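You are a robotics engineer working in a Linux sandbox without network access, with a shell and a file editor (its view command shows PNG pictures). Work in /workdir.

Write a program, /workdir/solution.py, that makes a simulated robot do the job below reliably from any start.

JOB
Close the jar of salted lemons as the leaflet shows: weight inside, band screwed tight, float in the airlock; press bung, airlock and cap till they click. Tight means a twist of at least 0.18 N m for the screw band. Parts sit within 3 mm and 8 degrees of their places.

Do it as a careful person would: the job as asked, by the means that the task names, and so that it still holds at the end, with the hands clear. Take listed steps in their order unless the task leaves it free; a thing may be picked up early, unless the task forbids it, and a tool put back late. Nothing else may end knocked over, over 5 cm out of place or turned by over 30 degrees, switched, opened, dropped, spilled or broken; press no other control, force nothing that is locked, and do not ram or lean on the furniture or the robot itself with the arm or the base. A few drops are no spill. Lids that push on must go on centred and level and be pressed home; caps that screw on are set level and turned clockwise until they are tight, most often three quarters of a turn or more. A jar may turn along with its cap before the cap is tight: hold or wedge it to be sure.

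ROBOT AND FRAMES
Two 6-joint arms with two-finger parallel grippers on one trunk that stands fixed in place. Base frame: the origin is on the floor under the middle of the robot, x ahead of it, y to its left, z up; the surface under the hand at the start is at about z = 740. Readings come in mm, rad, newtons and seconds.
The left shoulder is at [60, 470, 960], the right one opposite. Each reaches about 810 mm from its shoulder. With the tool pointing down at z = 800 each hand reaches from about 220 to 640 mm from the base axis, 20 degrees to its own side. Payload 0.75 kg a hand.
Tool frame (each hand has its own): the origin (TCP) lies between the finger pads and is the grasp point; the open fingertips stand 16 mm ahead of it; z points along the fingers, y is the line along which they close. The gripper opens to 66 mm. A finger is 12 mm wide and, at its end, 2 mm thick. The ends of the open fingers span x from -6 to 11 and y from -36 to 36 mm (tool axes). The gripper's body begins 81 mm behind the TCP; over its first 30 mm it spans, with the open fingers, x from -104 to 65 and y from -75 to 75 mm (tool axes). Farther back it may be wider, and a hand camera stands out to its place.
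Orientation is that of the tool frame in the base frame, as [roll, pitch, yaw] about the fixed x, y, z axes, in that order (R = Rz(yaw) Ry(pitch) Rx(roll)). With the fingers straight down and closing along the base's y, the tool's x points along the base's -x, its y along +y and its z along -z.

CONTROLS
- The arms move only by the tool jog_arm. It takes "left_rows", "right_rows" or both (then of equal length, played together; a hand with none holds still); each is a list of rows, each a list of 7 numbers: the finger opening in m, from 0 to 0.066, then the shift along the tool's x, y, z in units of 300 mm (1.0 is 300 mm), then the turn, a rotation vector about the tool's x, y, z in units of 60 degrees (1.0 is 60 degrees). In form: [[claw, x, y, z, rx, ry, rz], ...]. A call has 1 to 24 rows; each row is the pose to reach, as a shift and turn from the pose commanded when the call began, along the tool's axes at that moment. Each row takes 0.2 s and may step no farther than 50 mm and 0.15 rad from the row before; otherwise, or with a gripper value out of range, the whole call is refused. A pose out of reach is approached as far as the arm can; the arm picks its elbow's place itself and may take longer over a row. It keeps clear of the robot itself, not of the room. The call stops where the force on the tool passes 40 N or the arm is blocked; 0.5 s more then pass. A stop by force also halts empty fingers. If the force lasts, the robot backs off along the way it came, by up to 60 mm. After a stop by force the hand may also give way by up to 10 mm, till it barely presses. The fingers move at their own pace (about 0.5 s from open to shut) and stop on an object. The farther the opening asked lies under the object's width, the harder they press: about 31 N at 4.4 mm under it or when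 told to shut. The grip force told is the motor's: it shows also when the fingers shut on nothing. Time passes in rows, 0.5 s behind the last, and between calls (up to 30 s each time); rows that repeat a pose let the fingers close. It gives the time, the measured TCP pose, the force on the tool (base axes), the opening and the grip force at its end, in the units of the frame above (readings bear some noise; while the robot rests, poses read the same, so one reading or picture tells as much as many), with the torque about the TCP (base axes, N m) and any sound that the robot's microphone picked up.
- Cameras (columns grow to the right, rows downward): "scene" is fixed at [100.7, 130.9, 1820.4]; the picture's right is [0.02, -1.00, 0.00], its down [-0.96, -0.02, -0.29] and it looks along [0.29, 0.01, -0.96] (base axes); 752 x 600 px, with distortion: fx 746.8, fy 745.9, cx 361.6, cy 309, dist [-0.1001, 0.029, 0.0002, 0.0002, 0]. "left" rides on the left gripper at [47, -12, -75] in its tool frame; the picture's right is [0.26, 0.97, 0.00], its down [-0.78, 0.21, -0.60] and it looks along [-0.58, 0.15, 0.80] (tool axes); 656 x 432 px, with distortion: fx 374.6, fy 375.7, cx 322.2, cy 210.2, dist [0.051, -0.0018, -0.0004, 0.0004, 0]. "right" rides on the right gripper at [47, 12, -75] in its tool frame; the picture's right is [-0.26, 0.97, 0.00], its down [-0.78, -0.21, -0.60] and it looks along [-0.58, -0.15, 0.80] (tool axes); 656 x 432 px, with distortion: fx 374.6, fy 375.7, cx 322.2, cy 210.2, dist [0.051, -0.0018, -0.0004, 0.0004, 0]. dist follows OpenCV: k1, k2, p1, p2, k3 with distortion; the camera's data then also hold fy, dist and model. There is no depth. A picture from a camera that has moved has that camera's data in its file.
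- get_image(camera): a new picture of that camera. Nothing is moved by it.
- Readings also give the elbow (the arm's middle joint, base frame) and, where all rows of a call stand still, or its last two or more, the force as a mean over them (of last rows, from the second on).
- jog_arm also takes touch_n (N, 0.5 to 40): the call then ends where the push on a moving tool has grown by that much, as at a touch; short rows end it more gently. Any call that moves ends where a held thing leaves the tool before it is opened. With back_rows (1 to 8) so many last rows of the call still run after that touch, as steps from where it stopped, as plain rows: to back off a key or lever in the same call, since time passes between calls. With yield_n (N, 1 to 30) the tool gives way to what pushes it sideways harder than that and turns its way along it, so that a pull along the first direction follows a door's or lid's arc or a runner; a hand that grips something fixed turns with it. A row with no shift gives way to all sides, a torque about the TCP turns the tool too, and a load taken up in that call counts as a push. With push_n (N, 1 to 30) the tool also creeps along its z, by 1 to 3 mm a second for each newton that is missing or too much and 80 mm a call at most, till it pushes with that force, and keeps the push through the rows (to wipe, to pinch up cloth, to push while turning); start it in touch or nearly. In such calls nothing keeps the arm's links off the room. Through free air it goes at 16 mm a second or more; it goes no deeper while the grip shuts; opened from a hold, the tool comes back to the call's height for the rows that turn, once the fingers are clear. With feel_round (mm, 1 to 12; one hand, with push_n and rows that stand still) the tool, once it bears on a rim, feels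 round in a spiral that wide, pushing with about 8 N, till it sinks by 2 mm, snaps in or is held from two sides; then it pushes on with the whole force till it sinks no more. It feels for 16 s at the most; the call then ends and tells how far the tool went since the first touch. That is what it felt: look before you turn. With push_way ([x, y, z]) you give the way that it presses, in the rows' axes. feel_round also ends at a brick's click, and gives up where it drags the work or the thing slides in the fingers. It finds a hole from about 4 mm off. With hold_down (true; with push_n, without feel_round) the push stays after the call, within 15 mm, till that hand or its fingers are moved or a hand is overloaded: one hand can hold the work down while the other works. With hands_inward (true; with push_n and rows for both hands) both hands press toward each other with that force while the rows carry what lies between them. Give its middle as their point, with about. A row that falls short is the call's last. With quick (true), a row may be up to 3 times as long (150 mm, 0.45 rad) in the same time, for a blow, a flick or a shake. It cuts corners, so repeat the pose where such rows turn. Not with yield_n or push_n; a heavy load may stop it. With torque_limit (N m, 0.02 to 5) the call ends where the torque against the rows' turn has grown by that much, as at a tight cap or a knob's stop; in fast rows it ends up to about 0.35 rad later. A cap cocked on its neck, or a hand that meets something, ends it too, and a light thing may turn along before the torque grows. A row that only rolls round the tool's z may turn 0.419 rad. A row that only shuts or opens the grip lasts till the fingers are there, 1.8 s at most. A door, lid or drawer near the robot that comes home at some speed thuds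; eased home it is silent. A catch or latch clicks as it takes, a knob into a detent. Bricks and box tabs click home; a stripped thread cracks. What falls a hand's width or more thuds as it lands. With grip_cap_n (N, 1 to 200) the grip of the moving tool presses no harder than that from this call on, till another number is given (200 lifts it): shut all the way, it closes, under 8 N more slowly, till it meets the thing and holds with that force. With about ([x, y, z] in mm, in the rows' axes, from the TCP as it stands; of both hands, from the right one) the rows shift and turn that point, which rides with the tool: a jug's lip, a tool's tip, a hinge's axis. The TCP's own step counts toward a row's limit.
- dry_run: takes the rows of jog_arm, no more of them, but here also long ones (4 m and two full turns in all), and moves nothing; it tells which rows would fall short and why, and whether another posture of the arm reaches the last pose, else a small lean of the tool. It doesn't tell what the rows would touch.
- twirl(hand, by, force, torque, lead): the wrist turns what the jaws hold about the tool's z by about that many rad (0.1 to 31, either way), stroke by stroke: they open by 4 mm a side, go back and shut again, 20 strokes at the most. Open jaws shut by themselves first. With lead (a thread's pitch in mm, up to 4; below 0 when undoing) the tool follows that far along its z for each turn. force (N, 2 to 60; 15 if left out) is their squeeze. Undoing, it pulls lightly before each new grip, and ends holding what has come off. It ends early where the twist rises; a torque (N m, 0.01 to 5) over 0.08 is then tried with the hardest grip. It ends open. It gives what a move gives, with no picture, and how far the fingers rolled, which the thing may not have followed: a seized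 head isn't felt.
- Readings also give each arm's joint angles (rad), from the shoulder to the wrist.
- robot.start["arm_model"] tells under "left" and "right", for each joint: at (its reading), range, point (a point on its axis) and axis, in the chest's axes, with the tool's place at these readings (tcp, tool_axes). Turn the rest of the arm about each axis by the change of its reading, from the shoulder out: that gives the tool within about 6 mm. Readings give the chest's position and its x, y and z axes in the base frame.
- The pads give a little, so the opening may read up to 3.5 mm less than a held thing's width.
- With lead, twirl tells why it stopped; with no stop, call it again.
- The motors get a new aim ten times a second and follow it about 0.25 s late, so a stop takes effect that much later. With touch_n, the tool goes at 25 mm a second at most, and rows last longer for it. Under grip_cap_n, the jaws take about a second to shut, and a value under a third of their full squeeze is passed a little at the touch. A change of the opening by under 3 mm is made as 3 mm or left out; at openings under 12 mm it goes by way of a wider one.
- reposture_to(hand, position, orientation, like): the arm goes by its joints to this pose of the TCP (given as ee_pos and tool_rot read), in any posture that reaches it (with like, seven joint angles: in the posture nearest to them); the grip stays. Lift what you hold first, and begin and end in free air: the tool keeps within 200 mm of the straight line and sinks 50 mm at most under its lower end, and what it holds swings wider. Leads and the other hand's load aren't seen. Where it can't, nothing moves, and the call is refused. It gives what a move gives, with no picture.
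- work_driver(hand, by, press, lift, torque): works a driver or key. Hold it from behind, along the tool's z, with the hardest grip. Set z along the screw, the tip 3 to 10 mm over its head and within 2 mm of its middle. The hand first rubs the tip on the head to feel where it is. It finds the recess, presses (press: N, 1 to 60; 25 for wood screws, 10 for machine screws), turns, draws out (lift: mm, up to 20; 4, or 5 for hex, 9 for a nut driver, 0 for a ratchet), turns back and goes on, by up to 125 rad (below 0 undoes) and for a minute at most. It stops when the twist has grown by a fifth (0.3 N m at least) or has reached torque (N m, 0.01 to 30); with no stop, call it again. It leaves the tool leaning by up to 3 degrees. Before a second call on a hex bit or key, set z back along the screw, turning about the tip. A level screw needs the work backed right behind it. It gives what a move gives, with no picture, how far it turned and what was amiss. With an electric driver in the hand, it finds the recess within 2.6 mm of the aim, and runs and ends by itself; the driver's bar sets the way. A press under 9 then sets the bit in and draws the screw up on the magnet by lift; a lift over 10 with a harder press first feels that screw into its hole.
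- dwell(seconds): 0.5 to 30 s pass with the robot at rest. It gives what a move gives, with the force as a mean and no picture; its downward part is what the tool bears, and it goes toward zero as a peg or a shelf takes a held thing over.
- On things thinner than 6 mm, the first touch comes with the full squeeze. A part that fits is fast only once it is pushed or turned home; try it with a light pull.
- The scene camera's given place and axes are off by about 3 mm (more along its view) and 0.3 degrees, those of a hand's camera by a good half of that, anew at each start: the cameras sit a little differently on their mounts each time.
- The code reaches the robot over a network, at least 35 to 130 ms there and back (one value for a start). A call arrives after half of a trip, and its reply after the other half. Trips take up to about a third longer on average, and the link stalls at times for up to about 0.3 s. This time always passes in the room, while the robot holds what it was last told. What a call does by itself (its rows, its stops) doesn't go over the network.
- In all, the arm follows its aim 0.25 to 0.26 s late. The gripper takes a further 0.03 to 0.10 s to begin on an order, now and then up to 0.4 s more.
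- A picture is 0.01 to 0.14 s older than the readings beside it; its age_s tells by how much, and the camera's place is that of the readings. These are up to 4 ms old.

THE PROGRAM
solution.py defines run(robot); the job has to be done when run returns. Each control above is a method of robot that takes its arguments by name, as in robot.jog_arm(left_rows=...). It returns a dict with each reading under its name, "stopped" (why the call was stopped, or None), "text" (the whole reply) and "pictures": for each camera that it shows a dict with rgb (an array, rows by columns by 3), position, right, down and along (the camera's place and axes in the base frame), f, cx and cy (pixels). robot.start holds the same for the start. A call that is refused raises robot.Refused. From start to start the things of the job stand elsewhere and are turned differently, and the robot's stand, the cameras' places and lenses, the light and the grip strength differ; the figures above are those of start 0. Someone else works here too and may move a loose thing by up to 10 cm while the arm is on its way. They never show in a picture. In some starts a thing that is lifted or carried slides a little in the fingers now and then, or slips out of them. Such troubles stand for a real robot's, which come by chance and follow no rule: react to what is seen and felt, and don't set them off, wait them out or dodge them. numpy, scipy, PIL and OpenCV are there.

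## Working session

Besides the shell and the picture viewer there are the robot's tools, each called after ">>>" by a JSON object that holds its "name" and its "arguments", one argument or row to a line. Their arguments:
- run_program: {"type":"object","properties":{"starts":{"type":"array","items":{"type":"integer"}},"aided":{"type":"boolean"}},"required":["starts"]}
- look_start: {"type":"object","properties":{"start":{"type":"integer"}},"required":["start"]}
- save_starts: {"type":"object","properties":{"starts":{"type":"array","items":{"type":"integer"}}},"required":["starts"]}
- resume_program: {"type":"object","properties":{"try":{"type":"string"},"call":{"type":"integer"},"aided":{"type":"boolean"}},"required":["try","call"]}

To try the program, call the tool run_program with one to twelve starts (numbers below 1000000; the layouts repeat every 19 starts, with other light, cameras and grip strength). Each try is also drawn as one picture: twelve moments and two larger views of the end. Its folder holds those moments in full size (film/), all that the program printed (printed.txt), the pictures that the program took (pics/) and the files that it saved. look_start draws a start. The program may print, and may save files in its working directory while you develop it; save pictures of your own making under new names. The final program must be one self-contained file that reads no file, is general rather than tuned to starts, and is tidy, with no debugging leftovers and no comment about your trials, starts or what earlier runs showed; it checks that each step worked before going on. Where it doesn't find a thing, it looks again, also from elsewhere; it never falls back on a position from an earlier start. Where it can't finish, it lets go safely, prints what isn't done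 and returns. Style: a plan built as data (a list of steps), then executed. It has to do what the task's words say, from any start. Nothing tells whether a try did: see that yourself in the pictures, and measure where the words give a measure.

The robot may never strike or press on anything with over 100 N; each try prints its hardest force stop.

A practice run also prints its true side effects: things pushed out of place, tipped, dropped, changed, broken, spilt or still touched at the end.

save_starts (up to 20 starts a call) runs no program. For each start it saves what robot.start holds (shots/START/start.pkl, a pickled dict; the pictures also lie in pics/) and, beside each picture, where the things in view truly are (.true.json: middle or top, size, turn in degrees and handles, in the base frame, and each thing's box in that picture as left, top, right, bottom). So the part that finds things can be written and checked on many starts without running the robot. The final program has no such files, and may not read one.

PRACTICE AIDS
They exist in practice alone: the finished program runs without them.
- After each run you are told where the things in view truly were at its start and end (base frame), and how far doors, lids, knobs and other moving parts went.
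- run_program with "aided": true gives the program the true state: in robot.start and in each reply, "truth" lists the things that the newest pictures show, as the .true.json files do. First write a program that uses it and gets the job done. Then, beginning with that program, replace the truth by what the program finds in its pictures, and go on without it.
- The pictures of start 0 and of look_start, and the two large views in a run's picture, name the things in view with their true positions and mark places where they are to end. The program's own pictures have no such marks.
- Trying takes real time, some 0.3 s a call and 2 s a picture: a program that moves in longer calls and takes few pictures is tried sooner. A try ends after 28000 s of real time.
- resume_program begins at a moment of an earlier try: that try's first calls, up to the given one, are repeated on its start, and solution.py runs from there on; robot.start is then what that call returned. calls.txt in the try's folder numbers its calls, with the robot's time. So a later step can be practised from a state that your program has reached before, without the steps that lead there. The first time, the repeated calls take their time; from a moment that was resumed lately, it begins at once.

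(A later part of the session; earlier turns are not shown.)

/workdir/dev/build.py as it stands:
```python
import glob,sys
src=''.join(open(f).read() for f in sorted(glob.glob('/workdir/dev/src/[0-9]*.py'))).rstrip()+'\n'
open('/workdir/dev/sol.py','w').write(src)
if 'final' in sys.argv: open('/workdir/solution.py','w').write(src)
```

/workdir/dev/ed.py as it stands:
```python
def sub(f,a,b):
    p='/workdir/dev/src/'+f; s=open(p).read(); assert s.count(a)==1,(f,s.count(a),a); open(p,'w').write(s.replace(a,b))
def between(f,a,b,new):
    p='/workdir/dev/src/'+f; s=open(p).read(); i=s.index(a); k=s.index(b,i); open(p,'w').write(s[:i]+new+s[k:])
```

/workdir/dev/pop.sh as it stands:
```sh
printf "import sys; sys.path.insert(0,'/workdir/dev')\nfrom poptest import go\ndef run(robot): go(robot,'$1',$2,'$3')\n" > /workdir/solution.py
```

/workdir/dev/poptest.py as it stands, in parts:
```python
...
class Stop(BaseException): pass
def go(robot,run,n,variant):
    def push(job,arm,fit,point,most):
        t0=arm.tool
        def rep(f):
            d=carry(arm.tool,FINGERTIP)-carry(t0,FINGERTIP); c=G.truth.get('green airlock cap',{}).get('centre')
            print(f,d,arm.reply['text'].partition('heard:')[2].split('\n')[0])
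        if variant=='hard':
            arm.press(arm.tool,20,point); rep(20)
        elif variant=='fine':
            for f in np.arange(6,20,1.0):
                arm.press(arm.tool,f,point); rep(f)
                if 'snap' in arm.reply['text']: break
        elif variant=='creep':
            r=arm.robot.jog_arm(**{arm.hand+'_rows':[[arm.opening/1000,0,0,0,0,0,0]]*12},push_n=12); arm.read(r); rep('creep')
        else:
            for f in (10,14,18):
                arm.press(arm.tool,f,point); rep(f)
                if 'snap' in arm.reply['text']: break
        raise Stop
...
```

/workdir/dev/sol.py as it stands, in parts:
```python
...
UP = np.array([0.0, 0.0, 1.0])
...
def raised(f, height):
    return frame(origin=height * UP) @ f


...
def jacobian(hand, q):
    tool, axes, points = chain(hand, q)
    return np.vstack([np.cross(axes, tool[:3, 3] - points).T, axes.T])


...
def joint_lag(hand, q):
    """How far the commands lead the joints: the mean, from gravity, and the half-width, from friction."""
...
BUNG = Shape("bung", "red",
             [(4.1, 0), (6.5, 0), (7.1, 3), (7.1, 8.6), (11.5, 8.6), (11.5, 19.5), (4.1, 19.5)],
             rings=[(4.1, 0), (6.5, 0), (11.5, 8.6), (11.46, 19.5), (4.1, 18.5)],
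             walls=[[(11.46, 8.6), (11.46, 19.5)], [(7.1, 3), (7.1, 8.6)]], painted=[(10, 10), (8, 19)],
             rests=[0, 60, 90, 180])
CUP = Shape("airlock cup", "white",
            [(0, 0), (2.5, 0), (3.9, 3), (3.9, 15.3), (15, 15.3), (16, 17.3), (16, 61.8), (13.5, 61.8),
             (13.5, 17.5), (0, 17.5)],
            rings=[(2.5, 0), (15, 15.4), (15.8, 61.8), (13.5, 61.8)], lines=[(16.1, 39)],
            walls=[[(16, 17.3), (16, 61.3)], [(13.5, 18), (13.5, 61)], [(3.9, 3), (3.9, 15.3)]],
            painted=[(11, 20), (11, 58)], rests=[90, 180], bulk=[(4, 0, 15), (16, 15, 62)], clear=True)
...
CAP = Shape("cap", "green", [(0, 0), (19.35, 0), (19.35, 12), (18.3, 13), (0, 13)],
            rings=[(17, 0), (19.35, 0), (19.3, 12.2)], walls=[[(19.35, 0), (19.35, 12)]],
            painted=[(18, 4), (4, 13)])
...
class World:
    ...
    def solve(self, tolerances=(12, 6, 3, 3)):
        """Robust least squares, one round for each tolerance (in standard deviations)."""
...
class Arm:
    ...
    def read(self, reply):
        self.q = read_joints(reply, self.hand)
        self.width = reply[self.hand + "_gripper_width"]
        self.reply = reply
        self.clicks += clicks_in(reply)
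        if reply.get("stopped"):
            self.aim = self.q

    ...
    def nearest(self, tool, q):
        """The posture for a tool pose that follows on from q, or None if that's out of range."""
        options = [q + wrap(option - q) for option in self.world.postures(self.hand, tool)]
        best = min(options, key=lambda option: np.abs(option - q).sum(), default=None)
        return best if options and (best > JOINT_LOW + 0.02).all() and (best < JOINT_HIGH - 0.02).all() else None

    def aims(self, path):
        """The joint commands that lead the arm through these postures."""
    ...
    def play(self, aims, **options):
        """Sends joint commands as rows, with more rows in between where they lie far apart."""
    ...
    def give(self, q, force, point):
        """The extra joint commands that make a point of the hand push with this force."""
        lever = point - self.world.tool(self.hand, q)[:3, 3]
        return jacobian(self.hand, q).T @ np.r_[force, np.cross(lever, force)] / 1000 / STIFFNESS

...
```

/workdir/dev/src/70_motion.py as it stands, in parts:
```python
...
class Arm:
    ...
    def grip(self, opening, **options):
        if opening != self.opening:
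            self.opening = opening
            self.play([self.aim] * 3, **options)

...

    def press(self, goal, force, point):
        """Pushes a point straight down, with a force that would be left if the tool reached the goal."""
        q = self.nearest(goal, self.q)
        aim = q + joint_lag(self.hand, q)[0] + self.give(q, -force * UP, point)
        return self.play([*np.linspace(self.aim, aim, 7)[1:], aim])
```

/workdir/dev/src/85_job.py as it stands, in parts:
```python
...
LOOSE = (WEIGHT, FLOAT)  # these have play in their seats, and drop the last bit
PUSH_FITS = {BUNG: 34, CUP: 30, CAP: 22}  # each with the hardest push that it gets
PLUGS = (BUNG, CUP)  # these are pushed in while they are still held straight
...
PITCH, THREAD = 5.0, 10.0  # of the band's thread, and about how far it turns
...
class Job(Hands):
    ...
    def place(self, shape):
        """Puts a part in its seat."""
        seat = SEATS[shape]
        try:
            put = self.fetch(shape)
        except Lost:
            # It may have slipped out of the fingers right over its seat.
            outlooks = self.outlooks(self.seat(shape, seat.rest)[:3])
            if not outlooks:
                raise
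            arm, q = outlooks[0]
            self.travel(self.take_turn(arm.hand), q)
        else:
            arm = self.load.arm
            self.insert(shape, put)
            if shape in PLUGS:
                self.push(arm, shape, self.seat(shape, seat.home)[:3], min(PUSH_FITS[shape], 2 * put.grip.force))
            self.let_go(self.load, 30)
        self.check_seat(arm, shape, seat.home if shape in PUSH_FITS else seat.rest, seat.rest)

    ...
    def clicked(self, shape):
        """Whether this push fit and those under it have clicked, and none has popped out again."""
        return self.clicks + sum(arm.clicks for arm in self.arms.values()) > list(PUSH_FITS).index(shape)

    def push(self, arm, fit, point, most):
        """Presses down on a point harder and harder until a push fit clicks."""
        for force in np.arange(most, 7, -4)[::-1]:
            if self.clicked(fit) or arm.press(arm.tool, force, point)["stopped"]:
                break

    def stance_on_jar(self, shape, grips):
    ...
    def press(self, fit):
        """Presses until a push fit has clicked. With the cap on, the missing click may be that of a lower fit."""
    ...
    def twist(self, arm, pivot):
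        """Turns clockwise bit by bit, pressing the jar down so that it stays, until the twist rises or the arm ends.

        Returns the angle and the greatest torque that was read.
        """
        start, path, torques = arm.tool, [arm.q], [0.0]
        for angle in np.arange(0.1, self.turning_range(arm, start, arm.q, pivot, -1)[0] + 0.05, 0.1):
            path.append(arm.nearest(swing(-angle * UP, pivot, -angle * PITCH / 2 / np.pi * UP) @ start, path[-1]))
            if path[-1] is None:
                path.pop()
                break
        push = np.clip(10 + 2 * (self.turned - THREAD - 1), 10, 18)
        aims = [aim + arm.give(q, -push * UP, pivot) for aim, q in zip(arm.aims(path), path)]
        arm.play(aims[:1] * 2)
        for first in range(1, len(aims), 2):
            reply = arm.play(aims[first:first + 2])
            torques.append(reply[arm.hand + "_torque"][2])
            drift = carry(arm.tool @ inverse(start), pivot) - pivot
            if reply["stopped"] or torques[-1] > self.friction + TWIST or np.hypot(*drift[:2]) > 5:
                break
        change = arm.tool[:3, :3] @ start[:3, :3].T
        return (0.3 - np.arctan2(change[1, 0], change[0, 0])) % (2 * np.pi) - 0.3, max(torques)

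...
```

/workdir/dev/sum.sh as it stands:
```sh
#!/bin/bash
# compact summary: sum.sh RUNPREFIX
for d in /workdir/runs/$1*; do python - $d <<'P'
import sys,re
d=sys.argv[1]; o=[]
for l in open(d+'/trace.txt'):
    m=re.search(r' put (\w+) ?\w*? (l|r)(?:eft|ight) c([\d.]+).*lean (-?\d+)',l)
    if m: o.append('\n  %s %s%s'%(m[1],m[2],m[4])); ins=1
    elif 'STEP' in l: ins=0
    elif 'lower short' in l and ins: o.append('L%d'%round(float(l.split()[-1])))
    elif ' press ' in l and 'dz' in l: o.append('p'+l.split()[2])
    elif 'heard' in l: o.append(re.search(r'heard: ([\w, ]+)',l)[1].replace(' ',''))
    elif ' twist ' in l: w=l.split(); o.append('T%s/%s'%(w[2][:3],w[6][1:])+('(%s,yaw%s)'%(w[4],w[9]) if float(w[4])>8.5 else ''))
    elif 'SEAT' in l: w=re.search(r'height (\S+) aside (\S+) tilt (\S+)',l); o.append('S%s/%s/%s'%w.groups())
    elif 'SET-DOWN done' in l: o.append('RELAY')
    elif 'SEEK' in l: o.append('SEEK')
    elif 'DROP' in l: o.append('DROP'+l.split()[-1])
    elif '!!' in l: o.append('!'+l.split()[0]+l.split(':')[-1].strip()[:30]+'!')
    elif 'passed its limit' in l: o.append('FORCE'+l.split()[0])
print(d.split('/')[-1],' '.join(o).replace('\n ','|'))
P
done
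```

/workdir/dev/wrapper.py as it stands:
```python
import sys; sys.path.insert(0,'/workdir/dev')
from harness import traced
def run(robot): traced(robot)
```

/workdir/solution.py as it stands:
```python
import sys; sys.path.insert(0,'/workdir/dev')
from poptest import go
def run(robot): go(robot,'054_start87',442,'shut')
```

```bash
cd /workdir/dev; python - <<'E'
s=open('poptest.py').read()
s=s.replace("        elif variant=='creep':","""        elif variant=='drag':
            for f in np.arange(2,20,2.0):
                goal=raised(t0,(arm.tool-t0)[2,3]); q=arm.nearest(goal,arm.q); low=arm.nearest(raised(goal,-3),q)
                mean,half=joint_lag(arm.hand,q)
                aim=q+mean+0.85*half*np.clip((low-q)/0.001,-1,1)+arm.give(q,-f*UP,point)
                arm.play([*np.linspace(arm.aim,aim,5)[1:],aim]); rep(f)
                if 'snap' in arm.reply['text']: break
        elif variant=='creep':""")
open('poptest.py','w').write(s)
E
sh pop.sh 054_start87 442 drag
```

```text
(no output)
```

>>> {"name": "resume_program", "arguments": {
  "try": "runs/054_start87",
  "call": 442
}}

```text
start 87: the program ran to its end; ended at 562 s after 16 calls; force stops 0; side effects: fj cap is still touched; picture: runs/059_start87/film.png
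truly, at the start (base frame, mm): lemon jar middle [382.0, 23.0, 807.0], turned -13.0 degrees; brown weight middle [422.0, 133.0, 751.0], turned 141.0 degrees; white jar lid middle [440.0, -108.0, 750.0], turned -113.0 degrees; orange float middle [330.0, 185.0, 756.0], turned -87.0 degrees; screw band middle [514.0, -255.0, 749.0], turned -79.0 degrees; red bung middle [393.0, 271.0, 750.0], turned -102.0 degrees; airlock cup middle [577.0, 307.0, 756.0], turned -85.0 degrees; green airlock cap middle [502.0, -16.0, 746.0], turned -87.0 degrees; airlock drainer middle [480.0, 280.0, 754.0], turned -90.0 degrees; leaflet middle [649.0, 47.0, 873.0], turned -89.0 degrees
truly, at the end (base frame, mm): lemon jar middle [386.0, 25.0, 807.0], turned -37.0 degrees; white jar lid middle [385.0, 25.0, 879.0], turned 136.0 degrees; orange float middle [384.0, 25.0, 926.0], turned -119.0 degrees; screw band middle [386.0, 25.0, 872.0], turned 167.0 degrees; red bung middle [385.0, 25.0, 890.0], turned -122.0 degrees; airlock cup middle [385.0, 25.0, 915.0], turned 170.0 degrees; green airlock cap middle [385.0, 25.0, 943.0], turned -117.0 degrees; leaflet middle [649.0, 47.0, 873.0], turned -89.0 degrees; airlock drainer middle [480.0, 280.0, 754.0], turned -90.0 degrees; green pizza box lid flap middle [280.0, -695.0, 741.0], turned to 0.0 degrees (shut 90.0, open 0.0)
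truly, parts that move: green pizza box lid flap turns from 90 (shut) to 0 (open) degrees: 0 at the start, 0 to 0 on the way, 0 at the end
2.0 [ 0.3 -0.4 -0.3] 
4.0 [ 0.2 -0.2 -0.5] 
6.0 [ 0.   0.4 -0.9] 
8.0 [ 0.   0.1 -1.7]  snap
```

```bash
cd /workdir/dev; sh pop.sh 054_start94 506 drag
```

```text
(no output)
```

>>> {"name": "resume_program", "arguments": {
  "try": "runs/054_start94",
  "call": 506
}}

```text
start 94: the program ran to its end; ended at 680 s after 20 calls; force stops 0; side effects: fj bung is still touched; picture: runs/060_start94/film.png
truly, at the start (base frame, mm): lemon jar middle [460.0, -46.0, 807.0], turned 83.0 degrees; brown weight middle [602.0, 253.0, 751.0], turned -51.0 degrees; white jar lid middle [390.0, -185.0, 750.0], turned -15.0 degrees; orange float middle [558.0, -301.0, 756.0], turned 119.0 degrees; screw band middle [321.0, -35.0, 749.0], turned 165.0 degrees; red bung middle [432.0, 116.0, 750.0], turned 98.0 degrees; airlock cup middle [336.0, 187.0, 756.0], turned -65.0 degrees; green airlock cap middle [460.0, -279.0, 746.0], turned -5.0 degrees; airlock drainer middle [480.0, 180.0, 754.0], turned -90.0 degrees; leaflet middle [634.0, -11.0, 873.0], turned -90.0 degrees
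truly, at the end (base frame, mm): lemon jar middle [461.0, -48.0, 808.0], turned 75.0 degrees; brown weight middle [462.0, -49.0, 856.0], turned -29.0 degrees; white jar lid middle [461.0, -48.0, 879.0], turned 145.0 degrees; orange float middle [470.0, -332.0, 753.0], turned 167.0 degrees; screw band middle [461.0, -48.0, 872.0], turned 27.0 degrees; red bung middle [461.0, -48.0, 890.0], turned -89.0 degrees; airlock cup middle [468.0, -342.0, 756.0], turned 165.0 degrees; green airlock cap middle [404.0, -371.0, 746.0], turned -11.0 degrees; leaflet middle [634.0, -11.0, 873.0], turned -90.0 degrees; airlock drainer middle [480.0, 180.0, 754.0], turned -90.0 degrees; salt mill middle [690.0, 270.0, 830.0], turned -90.0 degrees
2.0 [ 0.2 -0.5 -2.2] 
4.0 [-1.1 -1.  -4.4] 
6.0 [-1.4 -1.3 -9.6] 
8.0 [ -2.7  -2.6 -21.8] 
10.0 [ -4.3  -4.3 -40.9] 
12.0 [ -3.4  -3.5 -52.6] 
14.0 [ -2.3  -3.1 -52.7] 
16.0 [ -2.6  -3.2 -53.1] 
18.0 [ -3.3  -3.6 -53.3]
```

```bash
cd /workdir/dev; sh pop.sh 054_start92 454 drag
```

```text
(no output)
```

>>> {"name": "resume_program", "arguments": {
  "try": "runs/054_start92",
  "call": 454
}}

```text
start 92: the program ran to its end; ended at 592 s after 18 calls; force stops 0; side effects: fj cap is still touched; picture: runs/061_start92/film.png
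truly, at the start (base frame, mm): lemon jar middle [410.0, 60.0, 807.0], turned -90.0 degrees; brown weight middle [285.0, 270.0, 751.0], turned 34.0 degrees; white jar lid middle [393.0, -54.0, 750.0], turned 171.0 degrees; orange float middle [330.0, 69.0, 756.0], turned -176.0 degrees; screw band middle [383.0, -136.0, 749.0], turned 176.0 degrees; red bung middle [473.0, 142.0, 750.0], turned -12.0 degrees; airlock cup middle [388.0, 189.0, 756.0], turned -9.0 degrees; green airlock cap middle [342.0, -254.0, 746.0], turned 48.0 degrees; airlock drainer middle [430.0, 280.0, 754.0], turned -90.0 degrees; leaflet middle [610.0, -5.0, 873.0], turned -90.0 degrees; salt mill middle [640.0, 370.0, 830.0], turned -90.0 degrees
truly, at the end (base frame, mm): lemon jar middle [410.0, 60.0, 807.0], turned -92.0 degrees; white jar lid middle [410.0, 61.0, 879.0], turned 88.0 degrees; orange float middle [411.0, 61.0, 926.0], turned 124.0 degrees; screw band middle [410.0, 60.0, 872.0], turned 124.0 degrees; red bung middle [410.0, 61.0, 890.0], turned 18.0 degrees; airlock cup middle [410.0, 61.0, 915.0], turned -109.0 degrees; green airlock cap middle [410.0, 61.0, 943.0], turned 168.0 degrees; leaflet middle [610.0, -5.0, 873.0], turned -90.0 degrees; airlock drainer middle [430.0, 280.0, 754.0], turned -90.0 degrees; green pizza box lid flap middle [230.0, -695.0, 741.0], turned to 0.0 degrees (shut 90.0, open 0.0); pot of basil middle [595.0, -500.0, 865.0], turned -70.0 degrees; salt mill middle [640.0, 370.0, 830.0], turned -90.0 degrees
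truly, parts that move: green pizza box lid flap turns from 90 (shut) to 0 (open) degrees: 0 at the start, 0 to 0 on the way, 0 at the end
2.0 [ 0.1  0.1 -0.3] 
4.0 [-0.3  0.3 -0.4] 
6.0 [-0.   0.  -0.5] 
8.0 [-0.2  0.1 -0.8] 
10.0 [-0.6  0.1 -1.8]  snap
```

```bash
cd /workdir/dev; sh pop.sh 054_start93 518 drag
```

```text
(no output)
```

>>> {"name": "resume_program", "arguments": {
  "try": "runs/054_start93",
  "call": 518
}}

```text
start 93: the program ran to its end; ended at 704 s after 44 calls; force stops 0; side effects: fj lid is still touched; picture: runs/062_start93/film.png
truly, at the start (base frame, mm): lemon jar middle [512.0, 62.0, 807.0], turned -80.0 degrees; brown weight middle [394.0, -59.0, 751.0], turned -107.0 degrees; white jar lid middle [371.0, -193.0, 750.0], turned 98.0 degrees; orange float middle [467.0, 173.0, 756.0], turned 134.0 degrees; screw band middle [394.0, 86.0, 749.0], turned 80.0 degrees; red bung middle [415.0, 254.0, 750.0], turned 134.0 degrees; airlock cup middle [346.0, 173.0, 756.0], turned -174.0 degrees; green airlock cap middle [472.0, -165.0, 746.0], turned -56.0 degrees; airlock drainer middle [530.0, 280.0, 754.0], turned -90.0 degrees; leaflet middle [684.0, 50.0, 873.0], turned -91.0 degrees
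truly, at the end (base frame, mm): lemon jar middle [482.0, 53.0, 808.0], turned -149.0 degrees; brown weight middle [483.0, 54.0, 856.0], turned -153.0 degrees; white jar lid middle [483.0, 52.0, 879.0], turned 34.0 degrees; orange float middle [578.0, 79.0, 749.0], turned -178.0 degrees; screw band middle [381.0, 66.0, 749.0], turned -63.0 degrees; red bung middle [546.0, 126.0, 750.0], turned -134.0 degrees; airlock cup middle [551.0, 94.0, 760.0], turned -124.0 degrees; green airlock cap middle [576.0, 118.0, 761.0], turned -126.0 degrees; leaflet middle [684.0, 50.0, 873.0], turned -91.0 degrees; airlock drainer middle [530.0, 280.0, 754.0], turned -90.0 degrees; green pizza box lid flap middle [330.0, -695.0, 741.0], turned to 0.0 degrees (shut 90.0, open 0.0); salt mill middle [740.0, 370.0, 830.0], turned -90.0 degrees
truly, parts that move: green pizza box lid flap turns from 90 (shut) to 0 (open) degrees: 0 at the start, 0 to 0 on the way, 0 at the end
#530 press the cap: the jar isn't where it was
2.0 [-0.7  0.9 -3.4] 
4.0 [-1.9  1.4 -9.7] 
6.0 [ -2.1   2.5 -21.6] 
8.0 [ -4.6   3.9 -35.3] 
10.0 [ -5.5   4.8 -52.9] 
12.0 [ -6.3   4.9 -66.5] 
14.0 [ -3.5   1.9 -66.3] 
16.0 [ -3.8   2.3 -66.6] 
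18.0 [ -4.2   2.9 -66.8]
```

```bash
cd /workdir/dev; sh pop.sh 054_start96 548 drag
```

```text
(no output)
```

>>> {"name": "resume_program", "arguments": {
  "try": "runs/054_start96",
  "call": 548
}}

```text
start 96: the program ran to its end; ended at 692 s after 21 calls; force stops 0; side effects: fj cap is still touched; picture: runs/063_start96/film.png
truly, at the start (base frame, mm): lemon jar middle [552.0, 23.0, 807.0], turned -30.0 degrees; brown weight middle [491.0, 318.0, 751.0], turned -96.0 degrees; white jar lid middle [399.0, -183.0, 750.0], turned -96.0 degrees; orange float middle [489.0, -74.0, 756.0], turned -160.0 degrees; screw band middle [589.0, -180.0, 749.0], turned -173.0 degrees; red bung middle [431.0, 157.0, 750.0], turned -156.0 degrees; airlock cup middle [507.0, 175.0, 756.0], turned -124.0 degrees; green airlock cap middle [656.0, -305.0, 746.0], turned -111.0 degrees; airlock drainer middle [551.0, 208.0, 754.0], turned -86.0 degrees
truly, at the end (base frame, mm): lemon jar middle [533.0, 22.0, 807.0], turned -63.0 degrees; brown weight middle [535.0, 23.0, 855.0], turned -39.0 degrees; white jar lid middle [533.0, 22.0, 879.0], turned 150.0 degrees; orange float middle [545.0, 30.0, 919.0], turned -164.0 degrees; screw band middle [533.0, 22.0, 872.0], turned -35.0 degrees; red bung middle [568.0, 68.0, 752.0], turned -121.0 degrees; airlock cup middle [547.0, 28.0, 909.0], turned 72.0 degrees; green airlock cap middle [545.0, 29.0, 936.0], turned -27.0 degrees; leaflet middle [764.0, -8.0, 873.0], turned -91.0 degrees; airlock drainer middle [551.0, 208.0, 754.0], turned -86.0 degrees; salt mill middle [790.0, 320.0, 830.0], turned -90.0 degrees; green pizza box lid flap middle [380.0, -745.0, 741.0], turned to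 0.0 degrees (shut 90.0, open 0.0)
truly, parts that move: green pizza box lid flap turns from 90 (shut) to 0 (open) degrees: 0 at the start, 0 to 0 on the way, 0 at the end
2.0 [ 0.6  1.1 -0.4] 
4.0 [ 2.2  3.3 -2.6] 
6.0 [ 3.   5.1 -4.3] 
8.0 [ 3.5  4.1 -4.5] 
10.0 [ 2.9  4.  -4.9] 
12.0 [ 2.8  4.  -5. ] 
14.0 [ 3.1  4.3 -5.1] 
16.0 [ 2.9  4.5 -5.4] 
18.0 [ 1.6  4.8 -9.7]  snap
```

```bash
cd /workdir/dev; python - <<'E'
from ed import *
between('70_motion.py','''    def press(self, goal, force, point):''','''        return self.play([*np.linspace''','''    def press(self, goal, force, point):
        """Pushes a point straight down, with a force that would be left if the tool reached the goal.

        Each joint is also given its friction, or the freest would move alone and push sideways.
        """
        q = self.nearest(goal, self.q)
        mean, half = joint_lag(self.hand, q)
        down = np.linalg.solve(jacobian(self.hand, q), np.r_[-UP, 0, 0, 0])
        aim = q + mean + 0.85 * half * np.clip(down / 0.0003, -1, 1) + self.give(q, -force * UP, point)
''')
sub('70_motion.py','np.linspace(self.aim, aim, 7)[1:]','np.linspace(self.aim, aim, 5)[1:]')
sub('85_job.py','''        """Presses down on a point harder and harder until a push fit clicks."""
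        for force in np.arange(most, 7, -4)[::-1]:
            if self.clicked(fit) or arm.press(arm.tool, force, point)["stopped"]:
                break
''','''        """Presses down on a point harder and harder until a push fit clicks, or the hand sinks too far."""
        start = arm.tool
        for force in np.arange(2, most + 1, 2):
            sunk = (start - arm.tool)[2, 3]
            if self.clicked(fit) or sunk > 10 or arm.press(raised(start, -sunk), force, point)["stopped"]:
                break
''')
sub('85_job.py','PUSH_FITS = {BUNG: 34, CUP: 30, CAP: 22}','PUSH_FITS = {BUNG: 30, CUP: 26, CAP: 18}')
sub('85_job.py','min(PUSH_FITS[shape], 2 * put.grip.force)','min(PUSH_FITS[shape], put.grip.force + 2)')
s=open('sum.sh').read()
s=s.replace("o.append('p'+l.split()[2])","(o.pop() if re.fullmatch(r'p\\d+',o[-1]) else 0); o.append('p'+l.split()[2])")
open('sum.sh','w').write(s)
E
python build.py; cp wrapper.py ../solution.py
```

```text
(no output)
```

>>> {"name": "run_program", "arguments": {
  "starts": [50,51,52,53,54,55,56,95],
  "aided": true
}}

```text
start 50: the program ran to its end; ended at 570 s after 480 calls; force stops 0; side effects: none; picture: runs/064_start50/film.png
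truly, at the start (base frame, mm): lemon jar middle [429.0, 139.0, 807.0], turned 95.0 degrees; brown weight middle [289.0, 265.0, 751.0], turned -69.0 degrees; white jar lid middle [482.0, -199.0, 750.0], turned -149.0 degrees; orange float middle [335.0, 3.0, 756.0], turned -73.0 degrees; screw band middle [373.0, -197.0, 749.0], turned -29.0 degrees; red bung middle [337.0, 128.0, 750.0], turned -15.0 degrees; airlock cup middle [486.0, 390.0, 756.0], turned 79.0 degrees; green airlock cap middle [407.0, -73.0, 746.0], turned 109.0 degrees; leaflet middle [600.0, 78.0, 873.0], turned -91.0 degrees; airlock drainer middle [442.0, 342.0, 754.0], turned -80.0 degrees
truly, at the end (base frame, mm): lemon jar middle [427.0, 140.0, 807.0], turned 83.0 degrees; brown weight middle [426.0, 140.0, 855.0], turned -72.0 degrees; white jar lid middle [428.0, 141.0, 879.0], turned -50.0 degrees; orange float middle [426.0, 142.0, 926.0], turned -52.0 degrees; screw band middle [427.0, 140.0, 872.0], turned -93.0 degrees; red bung middle [428.0, 141.0, 890.0], turned -114.0 degrees; airlock cup middle [428.0, 141.0, 915.0], turned 39.0 degrees; green airlock cap middle [428.0, 141.0, 943.0], turned 129.0 degrees; airlock drainer middle [442.0, 342.0, 754.0], turned -80.0 degrees; green pizza box lid flap middle [230.0, -645.0, 741.0], turned to 0.0 degrees (shut 90.0, open 0.0); pot of basil middle [595.0, -450.0, 865.0], turned -70.0 degrees; green pizza box right lid wing middle [322.0, -739.0, 741.0], turned to 0.0 degrees (shut 90.0, open 0.0); green pizza box lid middle [230.0, -742.0, 741.0], turned to 0.0 degrees (shut 90.0, open 0.0); salt mill middle [640.0, 420.0, 830.0], turned -90.0 degrees
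truly, parts that move: green pizza box lid flap turns from 90 (shut) to 0 (open) degrees: 0 at the start, 0 to 0 on the way, 0 at the end; green pizza box right lid wing turns from 90 (shut) to 0 (open) degrees: 0 at the start, 0 to 0 on the way, 0 at the end; green pizza box lid turns from 90 (shut) to 0 (open) degrees: 0 at the start, 0 to 0 on the way, 0 at the end; green pizza box left lid wing turns from 90 (shut) to 0 (open) degrees: 0 at the start, 0 to 0 on the way, 0 at the end

start 51: the program ran to its end; ended at 550 s after 436 calls; force stops 0; side effects: none; picture: runs/064_start51/film.png
truly, at the start (base frame, mm): lemon jar middle [347.0, -138.0, 807.0], turned 97.0 degrees; brown weight middle [357.0, 158.0, 751.0], turned -62.0 degrees; white jar lid middle [452.0, -181.0, 750.0], turned -22.0 degrees; orange float middle [370.0, -40.0, 756.0], turned 70.0 degrees; screw band middle [290.0, -257.0, 749.0], turned 173.0 degrees; red bung middle [304.0, 13.0, 750.0], turned 150.0 degrees; airlock cup middle [408.0, 53.0, 756.0], turned -99.0 degrees; green airlock cap middle [473.0, -264.0, 746.0], turned 143.0 degrees; leaflet middle [600.0, 79.0, 873.0], turned -91.0 degrees; airlock drainer middle [430.0, 280.0, 754.0], turned -90.0 degrees; pot of basil middle [595.0, -500.0, 865.0], turned -70.0 degrees
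truly, at the end (base frame, mm): lemon jar middle [345.0, -141.0, 807.0], turned 83.0 degrees; brown weight middle [347.0, -142.0, 855.0], turned 157.0 degrees; white jar lid middle [346.0, -141.0, 879.0], turned 9.0 degrees; orange float middle [344.0, -142.0, 926.0], turned 170.0 degrees; screw band middle [345.0, -141.0, 872.0], turned -4.0 degrees; red bung middle [346.0, -141.0, 890.0], turned 143.0 degrees; airlock cup middle [346.0, -141.0, 915.0], turned 129.0 degrees; green airlock cap middle [346.0, -141.0, 943.0], turned 176.0 degrees; airlock drainer middle [430.0, 280.0, 754.0], turned -90.0 degrees; green pizza box lid flap middle [230.0, -695.0, 741.0], turned to 0.0 degrees (shut 90.0, open 0.0); pot of basil middle [595.0, -500.0, 865.0], turned -70.0 degrees; salt mill middle [640.0, 370.0, 830.0], turned -90.0 degrees
truly, parts that move: green pizza box lid flap turns from 90 (shut) to 0 (open) degrees: 0 at the start, 0 to 0 on the way, 0 at the end

start 52: the program ran to its end; ended at 566 s after 457 calls; force stops 0; side effects: none; picture: runs/064_start52/film.png
truly, at the start (base frame, mm): lemon jar middle [440.0, 91.0, 807.0], turned 85.0 degrees; brown weight middle [560.0, 386.0, 751.0], turned 68.0 degrees; white jar lid middle [388.0, -209.0, 750.0], turned -179.0 degrees; orange float middle [448.0, -139.0, 756.0], turned 133.0 degrees; screw band middle [322.0, 53.0, 749.0], turned 4.0 degrees; red bung middle [313.0, 134.0, 750.0], turned 173.0 degrees; airlock cup middle [440.0, 263.0, 756.0], turned -100.0 degrees; green airlock cap middle [323.0, -31.0, 746.0], turned 53.0 degrees; airlock drainer middle [422.0, 349.0, 754.0], turned -100.0 degrees; leaflet middle [620.0, 122.0, 873.0], turned -90.0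 degrees; salt mill middle [640.0, 420.0, 830.0], turned -90.0 degrees
truly, at the end (base frame, mm): lemon jar middle [436.0, 89.0, 807.0], turned 69.0 degrees; white jar lid middle [436.0, 89.0, 879.0], turned -81.0 degrees; orange float middle [435.0, 88.0, 926.0], turned 144.0 degrees; screw band middle [436.0, 89.0, 872.0], turned -68.0 degrees; red bung middle [436.0, 89.0, 890.0], turned 176.0 degrees; airlock cup middle [436.0, 89.0, 915.0], turned -169.0 degrees; green airlock cap middle [436.0, 89.0, 943.0], turned 72.0 degrees; airlock drainer middle [422.0, 349.0, 754.0], turned -100.0 degrees; green pizza box lid flap middle [230.0, -645.0, 741.0], turned to 0.0 degrees (shut 90.0, open 0.0); pot of basil middle [595.0, -450.0, 865.0], turned -70.0 degrees; green pizza box lid middle [230.0, -742.0, 741.0], turned to 0.0 degrees (shut 90.0, open 0.0); green pizza box right lid wing middle [322.0, -739.0, 741.0], turned to 0.0 degrees (shut 90.0, open 0.0); salt mill middle [640.0, 420.0, 830.0], turned -90.0 degrees
truly, parts that move: green pizza box lid flap turns from 90 (shut) to 0 (open) degrees: 0 at the start, 0 to 0 on the way, 0 at the end; green pizza box lid turns from 90 (shut) to 0 (open) degrees: 0 at the start, 0 to 0 on the way, 0 at the end; green pizza box right lid wing turns from 90 (shut) to 0 (open) degrees: 0 at the start, 0 to 0 on the way, 0 at the end

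start 53: the program ran to its end; ended at 550 s after 446 calls; force stops 0; side effects: none; picture: runs/064_start53/film.png
truly, at the start (base frame, mm): lemon jar middle [299.0, -50.0, 807.0], turned -23.0 degrees; brown weight middle [259.0, 83.0, 751.0], turned 142.0 degrees; white jar lid middle [267.0, -190.0, 750.0], turned 10.0 degrees; orange float middle [418.0, 11.0, 756.0], turned 153.0 degrees; screw band middle [302.0, -353.0, 749.0], turned -161.0 degrees; red bung middle [344.0, 234.0, 750.0], turned 7.0 degrees; airlock cup middle [371.0, 159.0, 756.0], turned 151.0 degrees; green airlock cap middle [257.0, -275.0, 746.0], turned -1.0 degrees; airlock drainer middle [430.0, 187.0, 754.0], turned -91.0 degrees; leaflet middle [599.0, -54.0, 873.0], turned -85.0 degrees
truly, at the end (base frame, mm): lemon jar middle [299.0, -50.0, 807.0], turned -26.0 degrees; white jar lid middle [299.0, -50.0, 879.0], turned 23.0 degrees; screw band middle [299.0, -50.0, 872.0], turned 36.0 degrees; red bung middle [299.0, -50.0, 890.0], turned 12.0 degrees; airlock cup middle [299.0, -50.0, 915.0], turned 35.0 degrees; green airlock cap middle [299.0, -50.0, 943.0], turned -82.0 degrees; airlock drainer middle [430.0, 187.0, 754.0], turned -91.0 degrees; pot of basil middle [595.0, -600.0, 865.0], turned -70.0 degrees

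start 54: the program ran to its end; ended at 590 s after 478 calls; force stops 0; side effects: none; picture: runs/064_start54/film.png
truly, at the start (base frame, mm): lemon jar middle [410.0, 60.0, 807.0], turned -90.0 degrees; brown weight middle [285.0, 270.0, 751.0], turned 34.0 degrees; white jar lid middle [393.0, -53.0, 750.0], turned 171.0 degrees; orange float middle [330.0, 69.0, 756.0], turned -176.0 degrees; screw band middle [383.0, -136.0, 749.0], turned 176.0 degrees; red bung middle [473.0, 142.0, 750.0], turned -12.0 degrees; airlock cup middle [388.0, 189.0, 756.0], turned -9.0 degrees; green airlock cap middle [342.0, -254.0, 746.0], turned 48.0 degrees; airlock drainer middle [430.0, 280.0, 754.0], turned -90.0 degrees; leaflet middle [610.0, -5.0, 873.0], turned -90.0 degrees
truly, at the end (base frame, mm): lemon jar middle [411.0, 62.0, 807.0], turned -96.0 degrees; white jar lid middle [411.0, 62.0, 879.0], turned 84.0 degrees; orange float middle [410.0, 64.0, 926.0], turned 126.0 degrees; screw band middle [411.0, 62.0, 872.0], turned 120.0 degrees; red bung middle [411.0, 62.0, 890.0], turned 21.0 degrees; airlock cup middle [411.0, 62.0, 915.0], turned -114.0 degrees; green airlock cap middle [411.0, 62.0, 943.0], turned 168.0 degrees; airlock drainer middle [430.0, 280.0, 754.0], turned -90.0 degrees; green pizza box lid flap middle [230.0, -695.0, 741.0], turned to 0.0 degrees (shut 90.0, open 0.0); pot of basil middle [595.0, -500.0, 865.0], turned -70.0 degrees; salt mill middle [640.0, 370.0, 830.0], turned -90.0 degrees
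truly, parts that move: green pizza box lid flap turns from 90 (shut) to 0 (open) degrees: 0 at the start, 0 to 0 on the way, 0 at the end

start 55: the program ran to its end; ended at 732 s after 598 calls; force stops 0; side effects: none; picture: runs/064_start55/film.png
truly, at the start (base frame, mm): lemon jar middle [512.0, 62.0, 807.0], turned -80.0 degrees; brown weight middle [394.0, -59.0, 751.0], turned -107.0 degrees; white jar lid middle [371.0, -193.0, 750.0], turned 98.0 degrees; orange float middle [467.0, 173.0, 756.0], turned 134.0 degrees; screw band middle [394.0, 86.0, 749.0], turned 80.0 degrees; red bung middle [415.0, 254.0, 750.0], turned 134.0 degrees; airlock cup middle [346.0, 173.0, 756.0], turned -174.0 degrees; green airlock cap middle [472.0, -165.0, 746.0], turned -56.0 degrees; airlock drainer middle [530.0, 280.0, 754.0], turned -90.0 degrees; leaflet middle [684.0, 50.0, 873.0], turned -91.0 degrees; salt mill middle [740.0, 370.0, 830.0], turned -90.0 degrees
truly, at the end (base frame, mm): lemon jar middle [505.0, 64.0, 807.0], turned -93.0 degrees; white jar lid middle [506.0, 64.0, 879.0], turned 147.0 degrees; orange float middle [505.0, 64.0, 926.0], turned 122.0 degrees; screw band middle [505.0, 64.0, 872.0], turned 132.0 degrees; red bung middle [506.0, 64.0, 890.0], turned 83.0 degrees; airlock cup middle [506.0, 64.0, 915.0], turned -135.0 degrees; green airlock cap middle [506.0, 64.0, 943.0], turned -25.0 degrees; green pizza box lid flap middle [330.0, -695.0, 741.0], turned to 0.0 degrees (shut 90.0, open 0.0); airlock drainer middle [530.0, 280.0, 754.0], turned -90.0 degrees
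truly, parts that move: green pizza box lid flap turns from 90 (shut) to 0 (open) degrees: 0 at the start, 0 to 0 on the way, 0 at the end
#67 place the lid: the lid isn't where it was

start 56: the program ran to its end; ended at 650 s after 538 calls; force stops 0; side effects: none; picture: runs/064_start56/film.png
truly, at the start (base frame, mm): lemon jar middle [460.0, -46.0, 807.0], turned 83.0 degrees; brown weight middle [602.0, 253.0, 751.0], turned -51.0 degrees; white jar lid middle [390.0, -185.0, 750.0], turned -15.0 degrees; orange float middle [558.0, -301.0, 756.0], turned 119.0 degrees; screw band middle [321.0, -35.0, 749.0], turned 165.0 degrees; red bung middle [432.0, 116.0, 750.0], turned 98.0 degrees; airlock cup middle [336.0, 187.0, 756.0], turned -65.0 degrees; green airlock cap middle [460.0, -279.0, 746.0], turned -5.0 degrees; airlock drainer middle [480.0, 180.0, 754.0], turned -90.0 degrees; leaflet middle [634.0, -11.0, 873.0], turned -90.0 degrees
truly, at the end (base frame, mm): lemon jar middle [456.0, -52.0, 807.0], turned 45.0 degrees; white jar lid middle [457.0, -52.0, 879.0], turned 117.0 degrees; orange float middle [455.0, -54.0, 926.0], turned 132.0 degrees; screw band middle [456.0, -52.0, 872.0], turned 3.0 degrees; red bung middle [457.0, -52.0, 890.0], turned 36.0 degrees; airlock cup middle [457.0, -52.0, 915.0], turned 129.0 degrees; green airlock cap middle [457.0, -52.0, 943.0], turned -5.0 degrees; airlock drainer middle [480.0, 180.0, 754.0], turned -90.0 degrees
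#429 place the float: the float isn't where it was

start 95: the program ran to its end; ended at 533 s after 439 calls; force stops 0; side effects: none; picture: runs/064_start95/film.png
truly, at the start (base frame, mm): lemon jar middle [362.0, 116.0, 807.0], turned 114.0 degrees; brown weight middle [334.0, 221.0, 751.0], turned -61.0 degrees; white jar lid middle [593.0, -178.0, 750.0], turned -172.0 degrees; orange float middle [489.0, -132.0, 756.0], turned -92.0 degrees; screw band middle [405.0, -97.0, 749.0], turned -29.0 degrees; red bung middle [519.0, 441.0, 750.0], turned -35.0 degrees; airlock cup middle [471.0, 446.0, 756.0], turned 145.0 degrees; green airlock cap middle [318.0, -52.0, 746.0], turned -94.0 degrees; leaflet middle [633.0, 134.0, 873.0], turned -91.0 degrees; airlock drainer middle [480.0, 330.0, 754.0], turned -90.0 degrees
truly, at the end (base frame, mm): lemon jar middle [361.0, 116.0, 807.0], turned 113.0 degrees; white jar lid middle [361.0, 115.0, 879.0], turned -123.0 degrees; orange float middle [360.0, 114.0, 926.0], turned -13.0 degrees; screw band middle [361.0, 116.0, 872.0], turned -107.0 degrees; red bung middle [361.0, 115.0, 890.0], turned -86.0 degrees; airlock cup middle [361.0, 115.0, 915.0], turned -141.0 degrees; green airlock cap middle [361.0, 115.0, 943.0], turned -84.0 degrees; green pizza box lid flap middle [280.0, -645.0, 741.0], turned to 0.0 degrees (shut 90.0, open 0.0); airlock drainer middle [480.0, 330.0, 754.0], turned -90.0 degrees; green pizza box lid middle [280.0, -742.0, 741.0], turned to 0.0 degrees (shut 90.0, open 0.0); green pizza box right lid wing middle [372.0, -739.0, 741.0], turned to 0.0 degrees (shut 90.0, open 0.0)
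truly, parts that move: green pizza box lid flap turns from 90 (shut) to 0 (open) degrees: 0 at the start, 0 to 0 on the way, 0 at the end; green pizza box lid turns from 90 (shut) to 0 (open) degrees: 0 at the start, 0 to 0 on the way, 0 at the end; green pizza box right lid wing turns from 90 (shut) to 0 (open) degrees: 0 at the start, 0 to 0 on the way, 0 at the end
```

```bash
cd /workdir; sh dev/sum.sh 064 | cut -c1-700
```

```text
064_start50 | weight l-8 L1 S105.9/0.6/0.4 | lid r-39 L2 S128.8/0.3/0.5 | band r-42 L-1 L1 S128.9/0.9/0.1 T5.7/.19 T3.9/.50(9.73,yaw88.0) T0.1/.61(9.86,yaw83.0) S122.7/0.9/0.9 | bung l24 L0 L0 p8 S139.7/1.7/0.4 p16 snap p18 S138.5/1.4/1.6 SEEK | airlock l-60 L1 L1 p12 snap p14 S143.0/0.5/0.9 | float l21 L0 S167.9/1.9/0.4 | cap l23 L0 S196.0/1.1/0.7 p4 snap p6 S193.7/1.0/1.0
064_start51 | weight l-40 L1 S105.7/1.8/0.5 | lid r-8 L1 S129.3/0.2/0.6 | band r0 L0 L1 S128.5/0.7/0.6 T5.7/.13 T3.9/.46(9.74,yaw89.0) T0.1/.64(9.87,yaw83.0) S122.2/0.5/0.7 | bung r16 L1 L2 p8 S140.2/0.8/0.5 p14 snap p16 S138.9/0.5/1.0 | airlock r-60 L-1 L-1 p10 snap p12 S143.5/0.5/0.4 | float r21 L-2 S169.8/3.0/0.2 | cap r8 L-3 S197.2/0.1/0.4 p4 snap p6 S197.6/1.0/3.4
064_start52 | weight l-24 L1 S106.6/0.8/0.3 | lid r-40 L1 S129.7/0.7/0.5 | band l-8 L-1 L1 S128.9/1.0/0.3 T5.7/.11 T4.1/.50(9.95,yaw76.0) T0.3/.65(10.28,yaw70.0) S122.4/0.6/0.3 | bung l8 L-2 L0 p8 S140.0/0.8/0.0 p14 snap p16 S138.8/0.8/0.3 | airlock l-80 L0 L0 p10 snap p12 S143.1/0.2/0.2 | float r53 L1 S168.5/1.5/0.5 | cap l15 L0 S196.6/1.0/0.8 p6 snap p8 S195.6/0.4/0.8
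064_start53 | weight l-15 L1 S106.7/1.2/0.4 | lid r-8 L1 S128.7/0.4/0.3 | band r-7 L-1 L1 S128.7/0.3/0.5 T5.7/.11 T3.9/.41(9.74,yaw-24.0) T0.1/.78(9.84,yaw-26.0) S122.6/0.4/0.0 | bung l17 L0 L1 p8 S140.2/0.3/0.3 p16 snap p18 S139.0/0.4/0.2 | airlock l-90 L6 L-6 L0 p14 snap p16 S143.5/0.6/0.6 | float r17 L0 S168.3/0.9/0.5 | cap r8 L0 S195.6/1.3/0.8 p4 snap p6 S194.4/0.9/1.2
064_start54 | weight l0 L0 S106.6/1.2/1.2 | lid r-24 L2 S131.1/2.1/0.3 | band r-23 L0 L1 S128.2/1.3/1.0 T5.7/.10 T3.9/.53(9.74,yaw-93.0) T0.1/.73(9.86,yaw-96.0) S122.8/1.6/0.5 | bung l16 L-2 L-1 p8 S139.4/1.2/0.5 p16 snap p18 S138.7/1.3/0.6 RELAY | airlock r-90 L0 L-1 p10 snap p12 S143.2/0.1/0.4 | float l33 L0 S167.5/0.3/2.0 | cap r31 L1 S197.0/0.6/0.4 p4 snap p6 S193.9/1.6/0.9
064_start55 | weight l-23 L0 S107.1/1.2/0.7 !#67the lid isn't where it was! SEEK | lid l-40 L1 S128.4/0.2/0.4 | band l-23 L7 L1 L1 S128.9/0.6/0.7 T2.2/.19 T2.1/.18 T2.2/.18 T2.2/.20(8.90,yaw-79.0) T0.9/.49(9.87,yaw-89.0) T0.1/.53(10.04,yaw-93.0) S122.7/0.9/0.4 | bung l23 L0 L0 p8 S140.2/0.3/0.3 p16 snap p18 S138.6/0.5/0.3 SEEK | airlock l-70 L1 L-1 p12 snap p14 S143.2/0.6/0.8 | float l26 L0 S168.8/1.1/0.6 | cap r47 L1 S194.8/0.6/0.6 p6 snap p8 S195.0/0.2/0.6
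064_start56 | weight l-32 L-1 S106.0/1.4/0.4 | lid r-16 L1 S129.5/1.0/0.3 | band r-14 L0 L1 S129.0/0.8/0.6 T2.6/.15 T2.7/.14 T2.7/.17 T1.3/.48(9.54,yaw79.0) T0.5/.60(10.10,yaw56.0) T0.3/.67(10.44,yaw45.0) S122.9/0.7/0.5 | bung l32 L-2 L0 p8 S140.1/0.7/0.4 p16 snap p18 S138.9/0.7/0.5 | airlock l-81 L6 L-4 L-1 p12 snap p14 S143.1/0.7/0.4 !#429the float isn't where it was! SEEK | float r47 L-2 S168.5/1.6/1.1 | cap r16 L0 S196.8/0.5/0.2 p6 snap p8 S195.3/0.9/0.2
064_start95 | weight l-8 L-1 S105.6/0.4/0.3 | lid r-32 L2 S130.7/2.1/0.5 | band l-29 L0 L1 S129.1/0.5/0.3 T5.7/.09 T3.7/.49(9.53,yaw114.0) T0.1/.44(9.68,yaw113.0) S122.6/0.5/0.5 | bung l9 L-3 L0 p8 S139.9/0.8/0.3 p16 snap p18 S138.5/0.6/0.4 | airlock l-80 L-2 L1 p10 snap p12 S143.1/0.7/0.6 | float r48 L0 S166.9/1.7/1.3 | cap l15 L0 S197.2/0.1/1.0 p4 snap p6 S194.2/0.8/0.9
```

View /workdir/runs/064_start56/film.png

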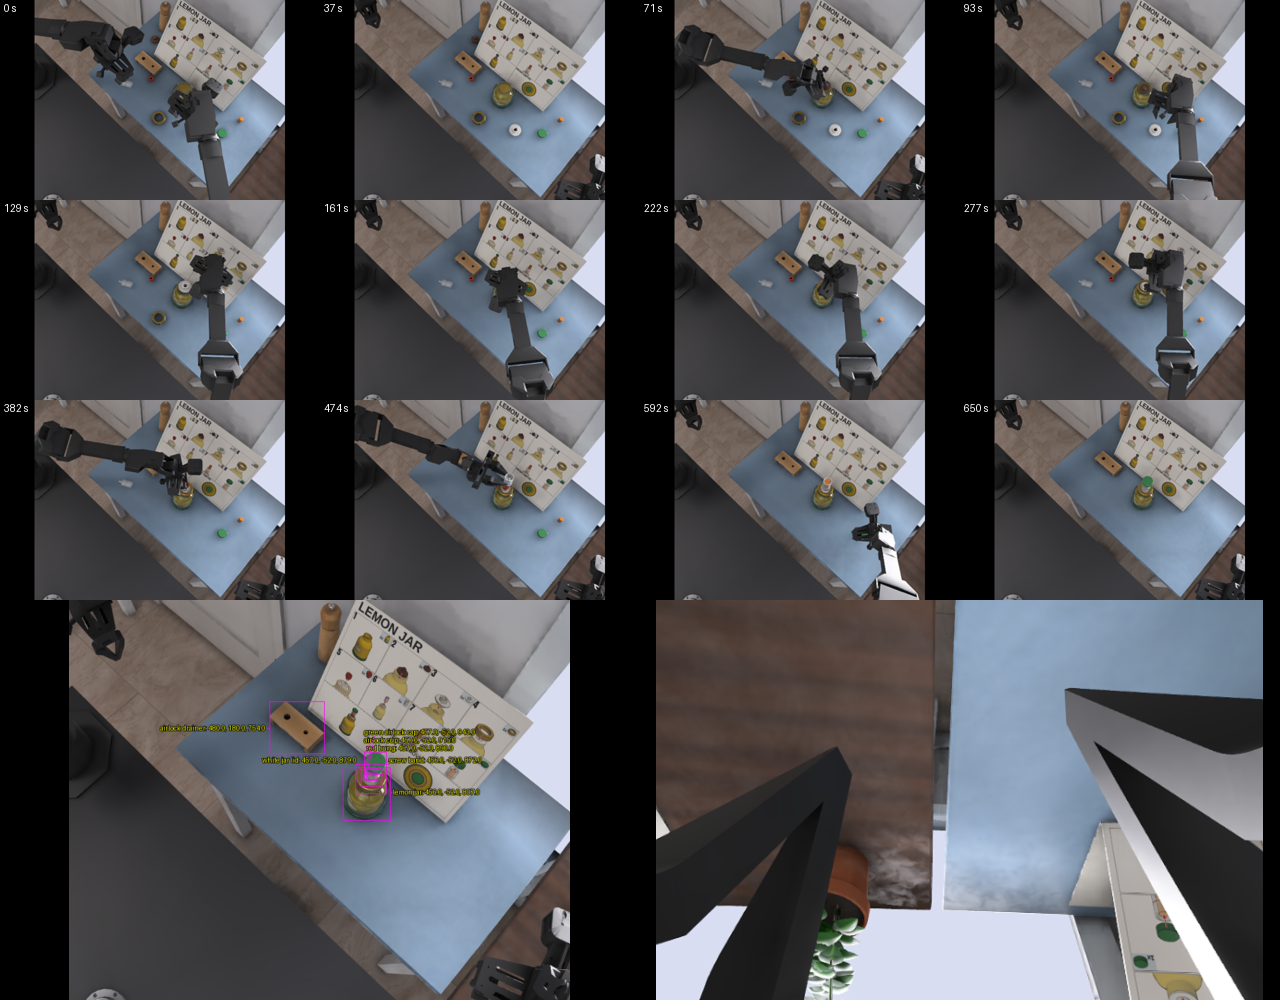

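```bash
cd /workdir/dev; python - <<'E'
from ed import *
sub('85_job.py','''        push = np.clip(10 + 2 * (self.turned - THREAD - 1), 10, 18)
''','''        push, stride = np.clip(10 + 3 * (self.turned - THREAD + 2), 10, 18), 2 if self.turned < THREAD - 1 else 1
''')
sub('85_job.py','''        for first in range(1, len(aims), 2):
            reply = arm.play(aims[first:first + 2])
''','''        for first in range(1, len(aims), stride):
            reply = arm.play(aims[first:first + stride])
''')
E
python build.py; python - <<'E'
for L in (10,11,18,1,17,12): print(L,[s for s in range(1000,1040) if s%19==L])
E
```

```text
10 [1017, 1036]
11 [1018, 1037]
18 [1006, 1025]
1 [1008, 1027]
17 [1005, 1024]
12 [1000, 1019, 1038]
```

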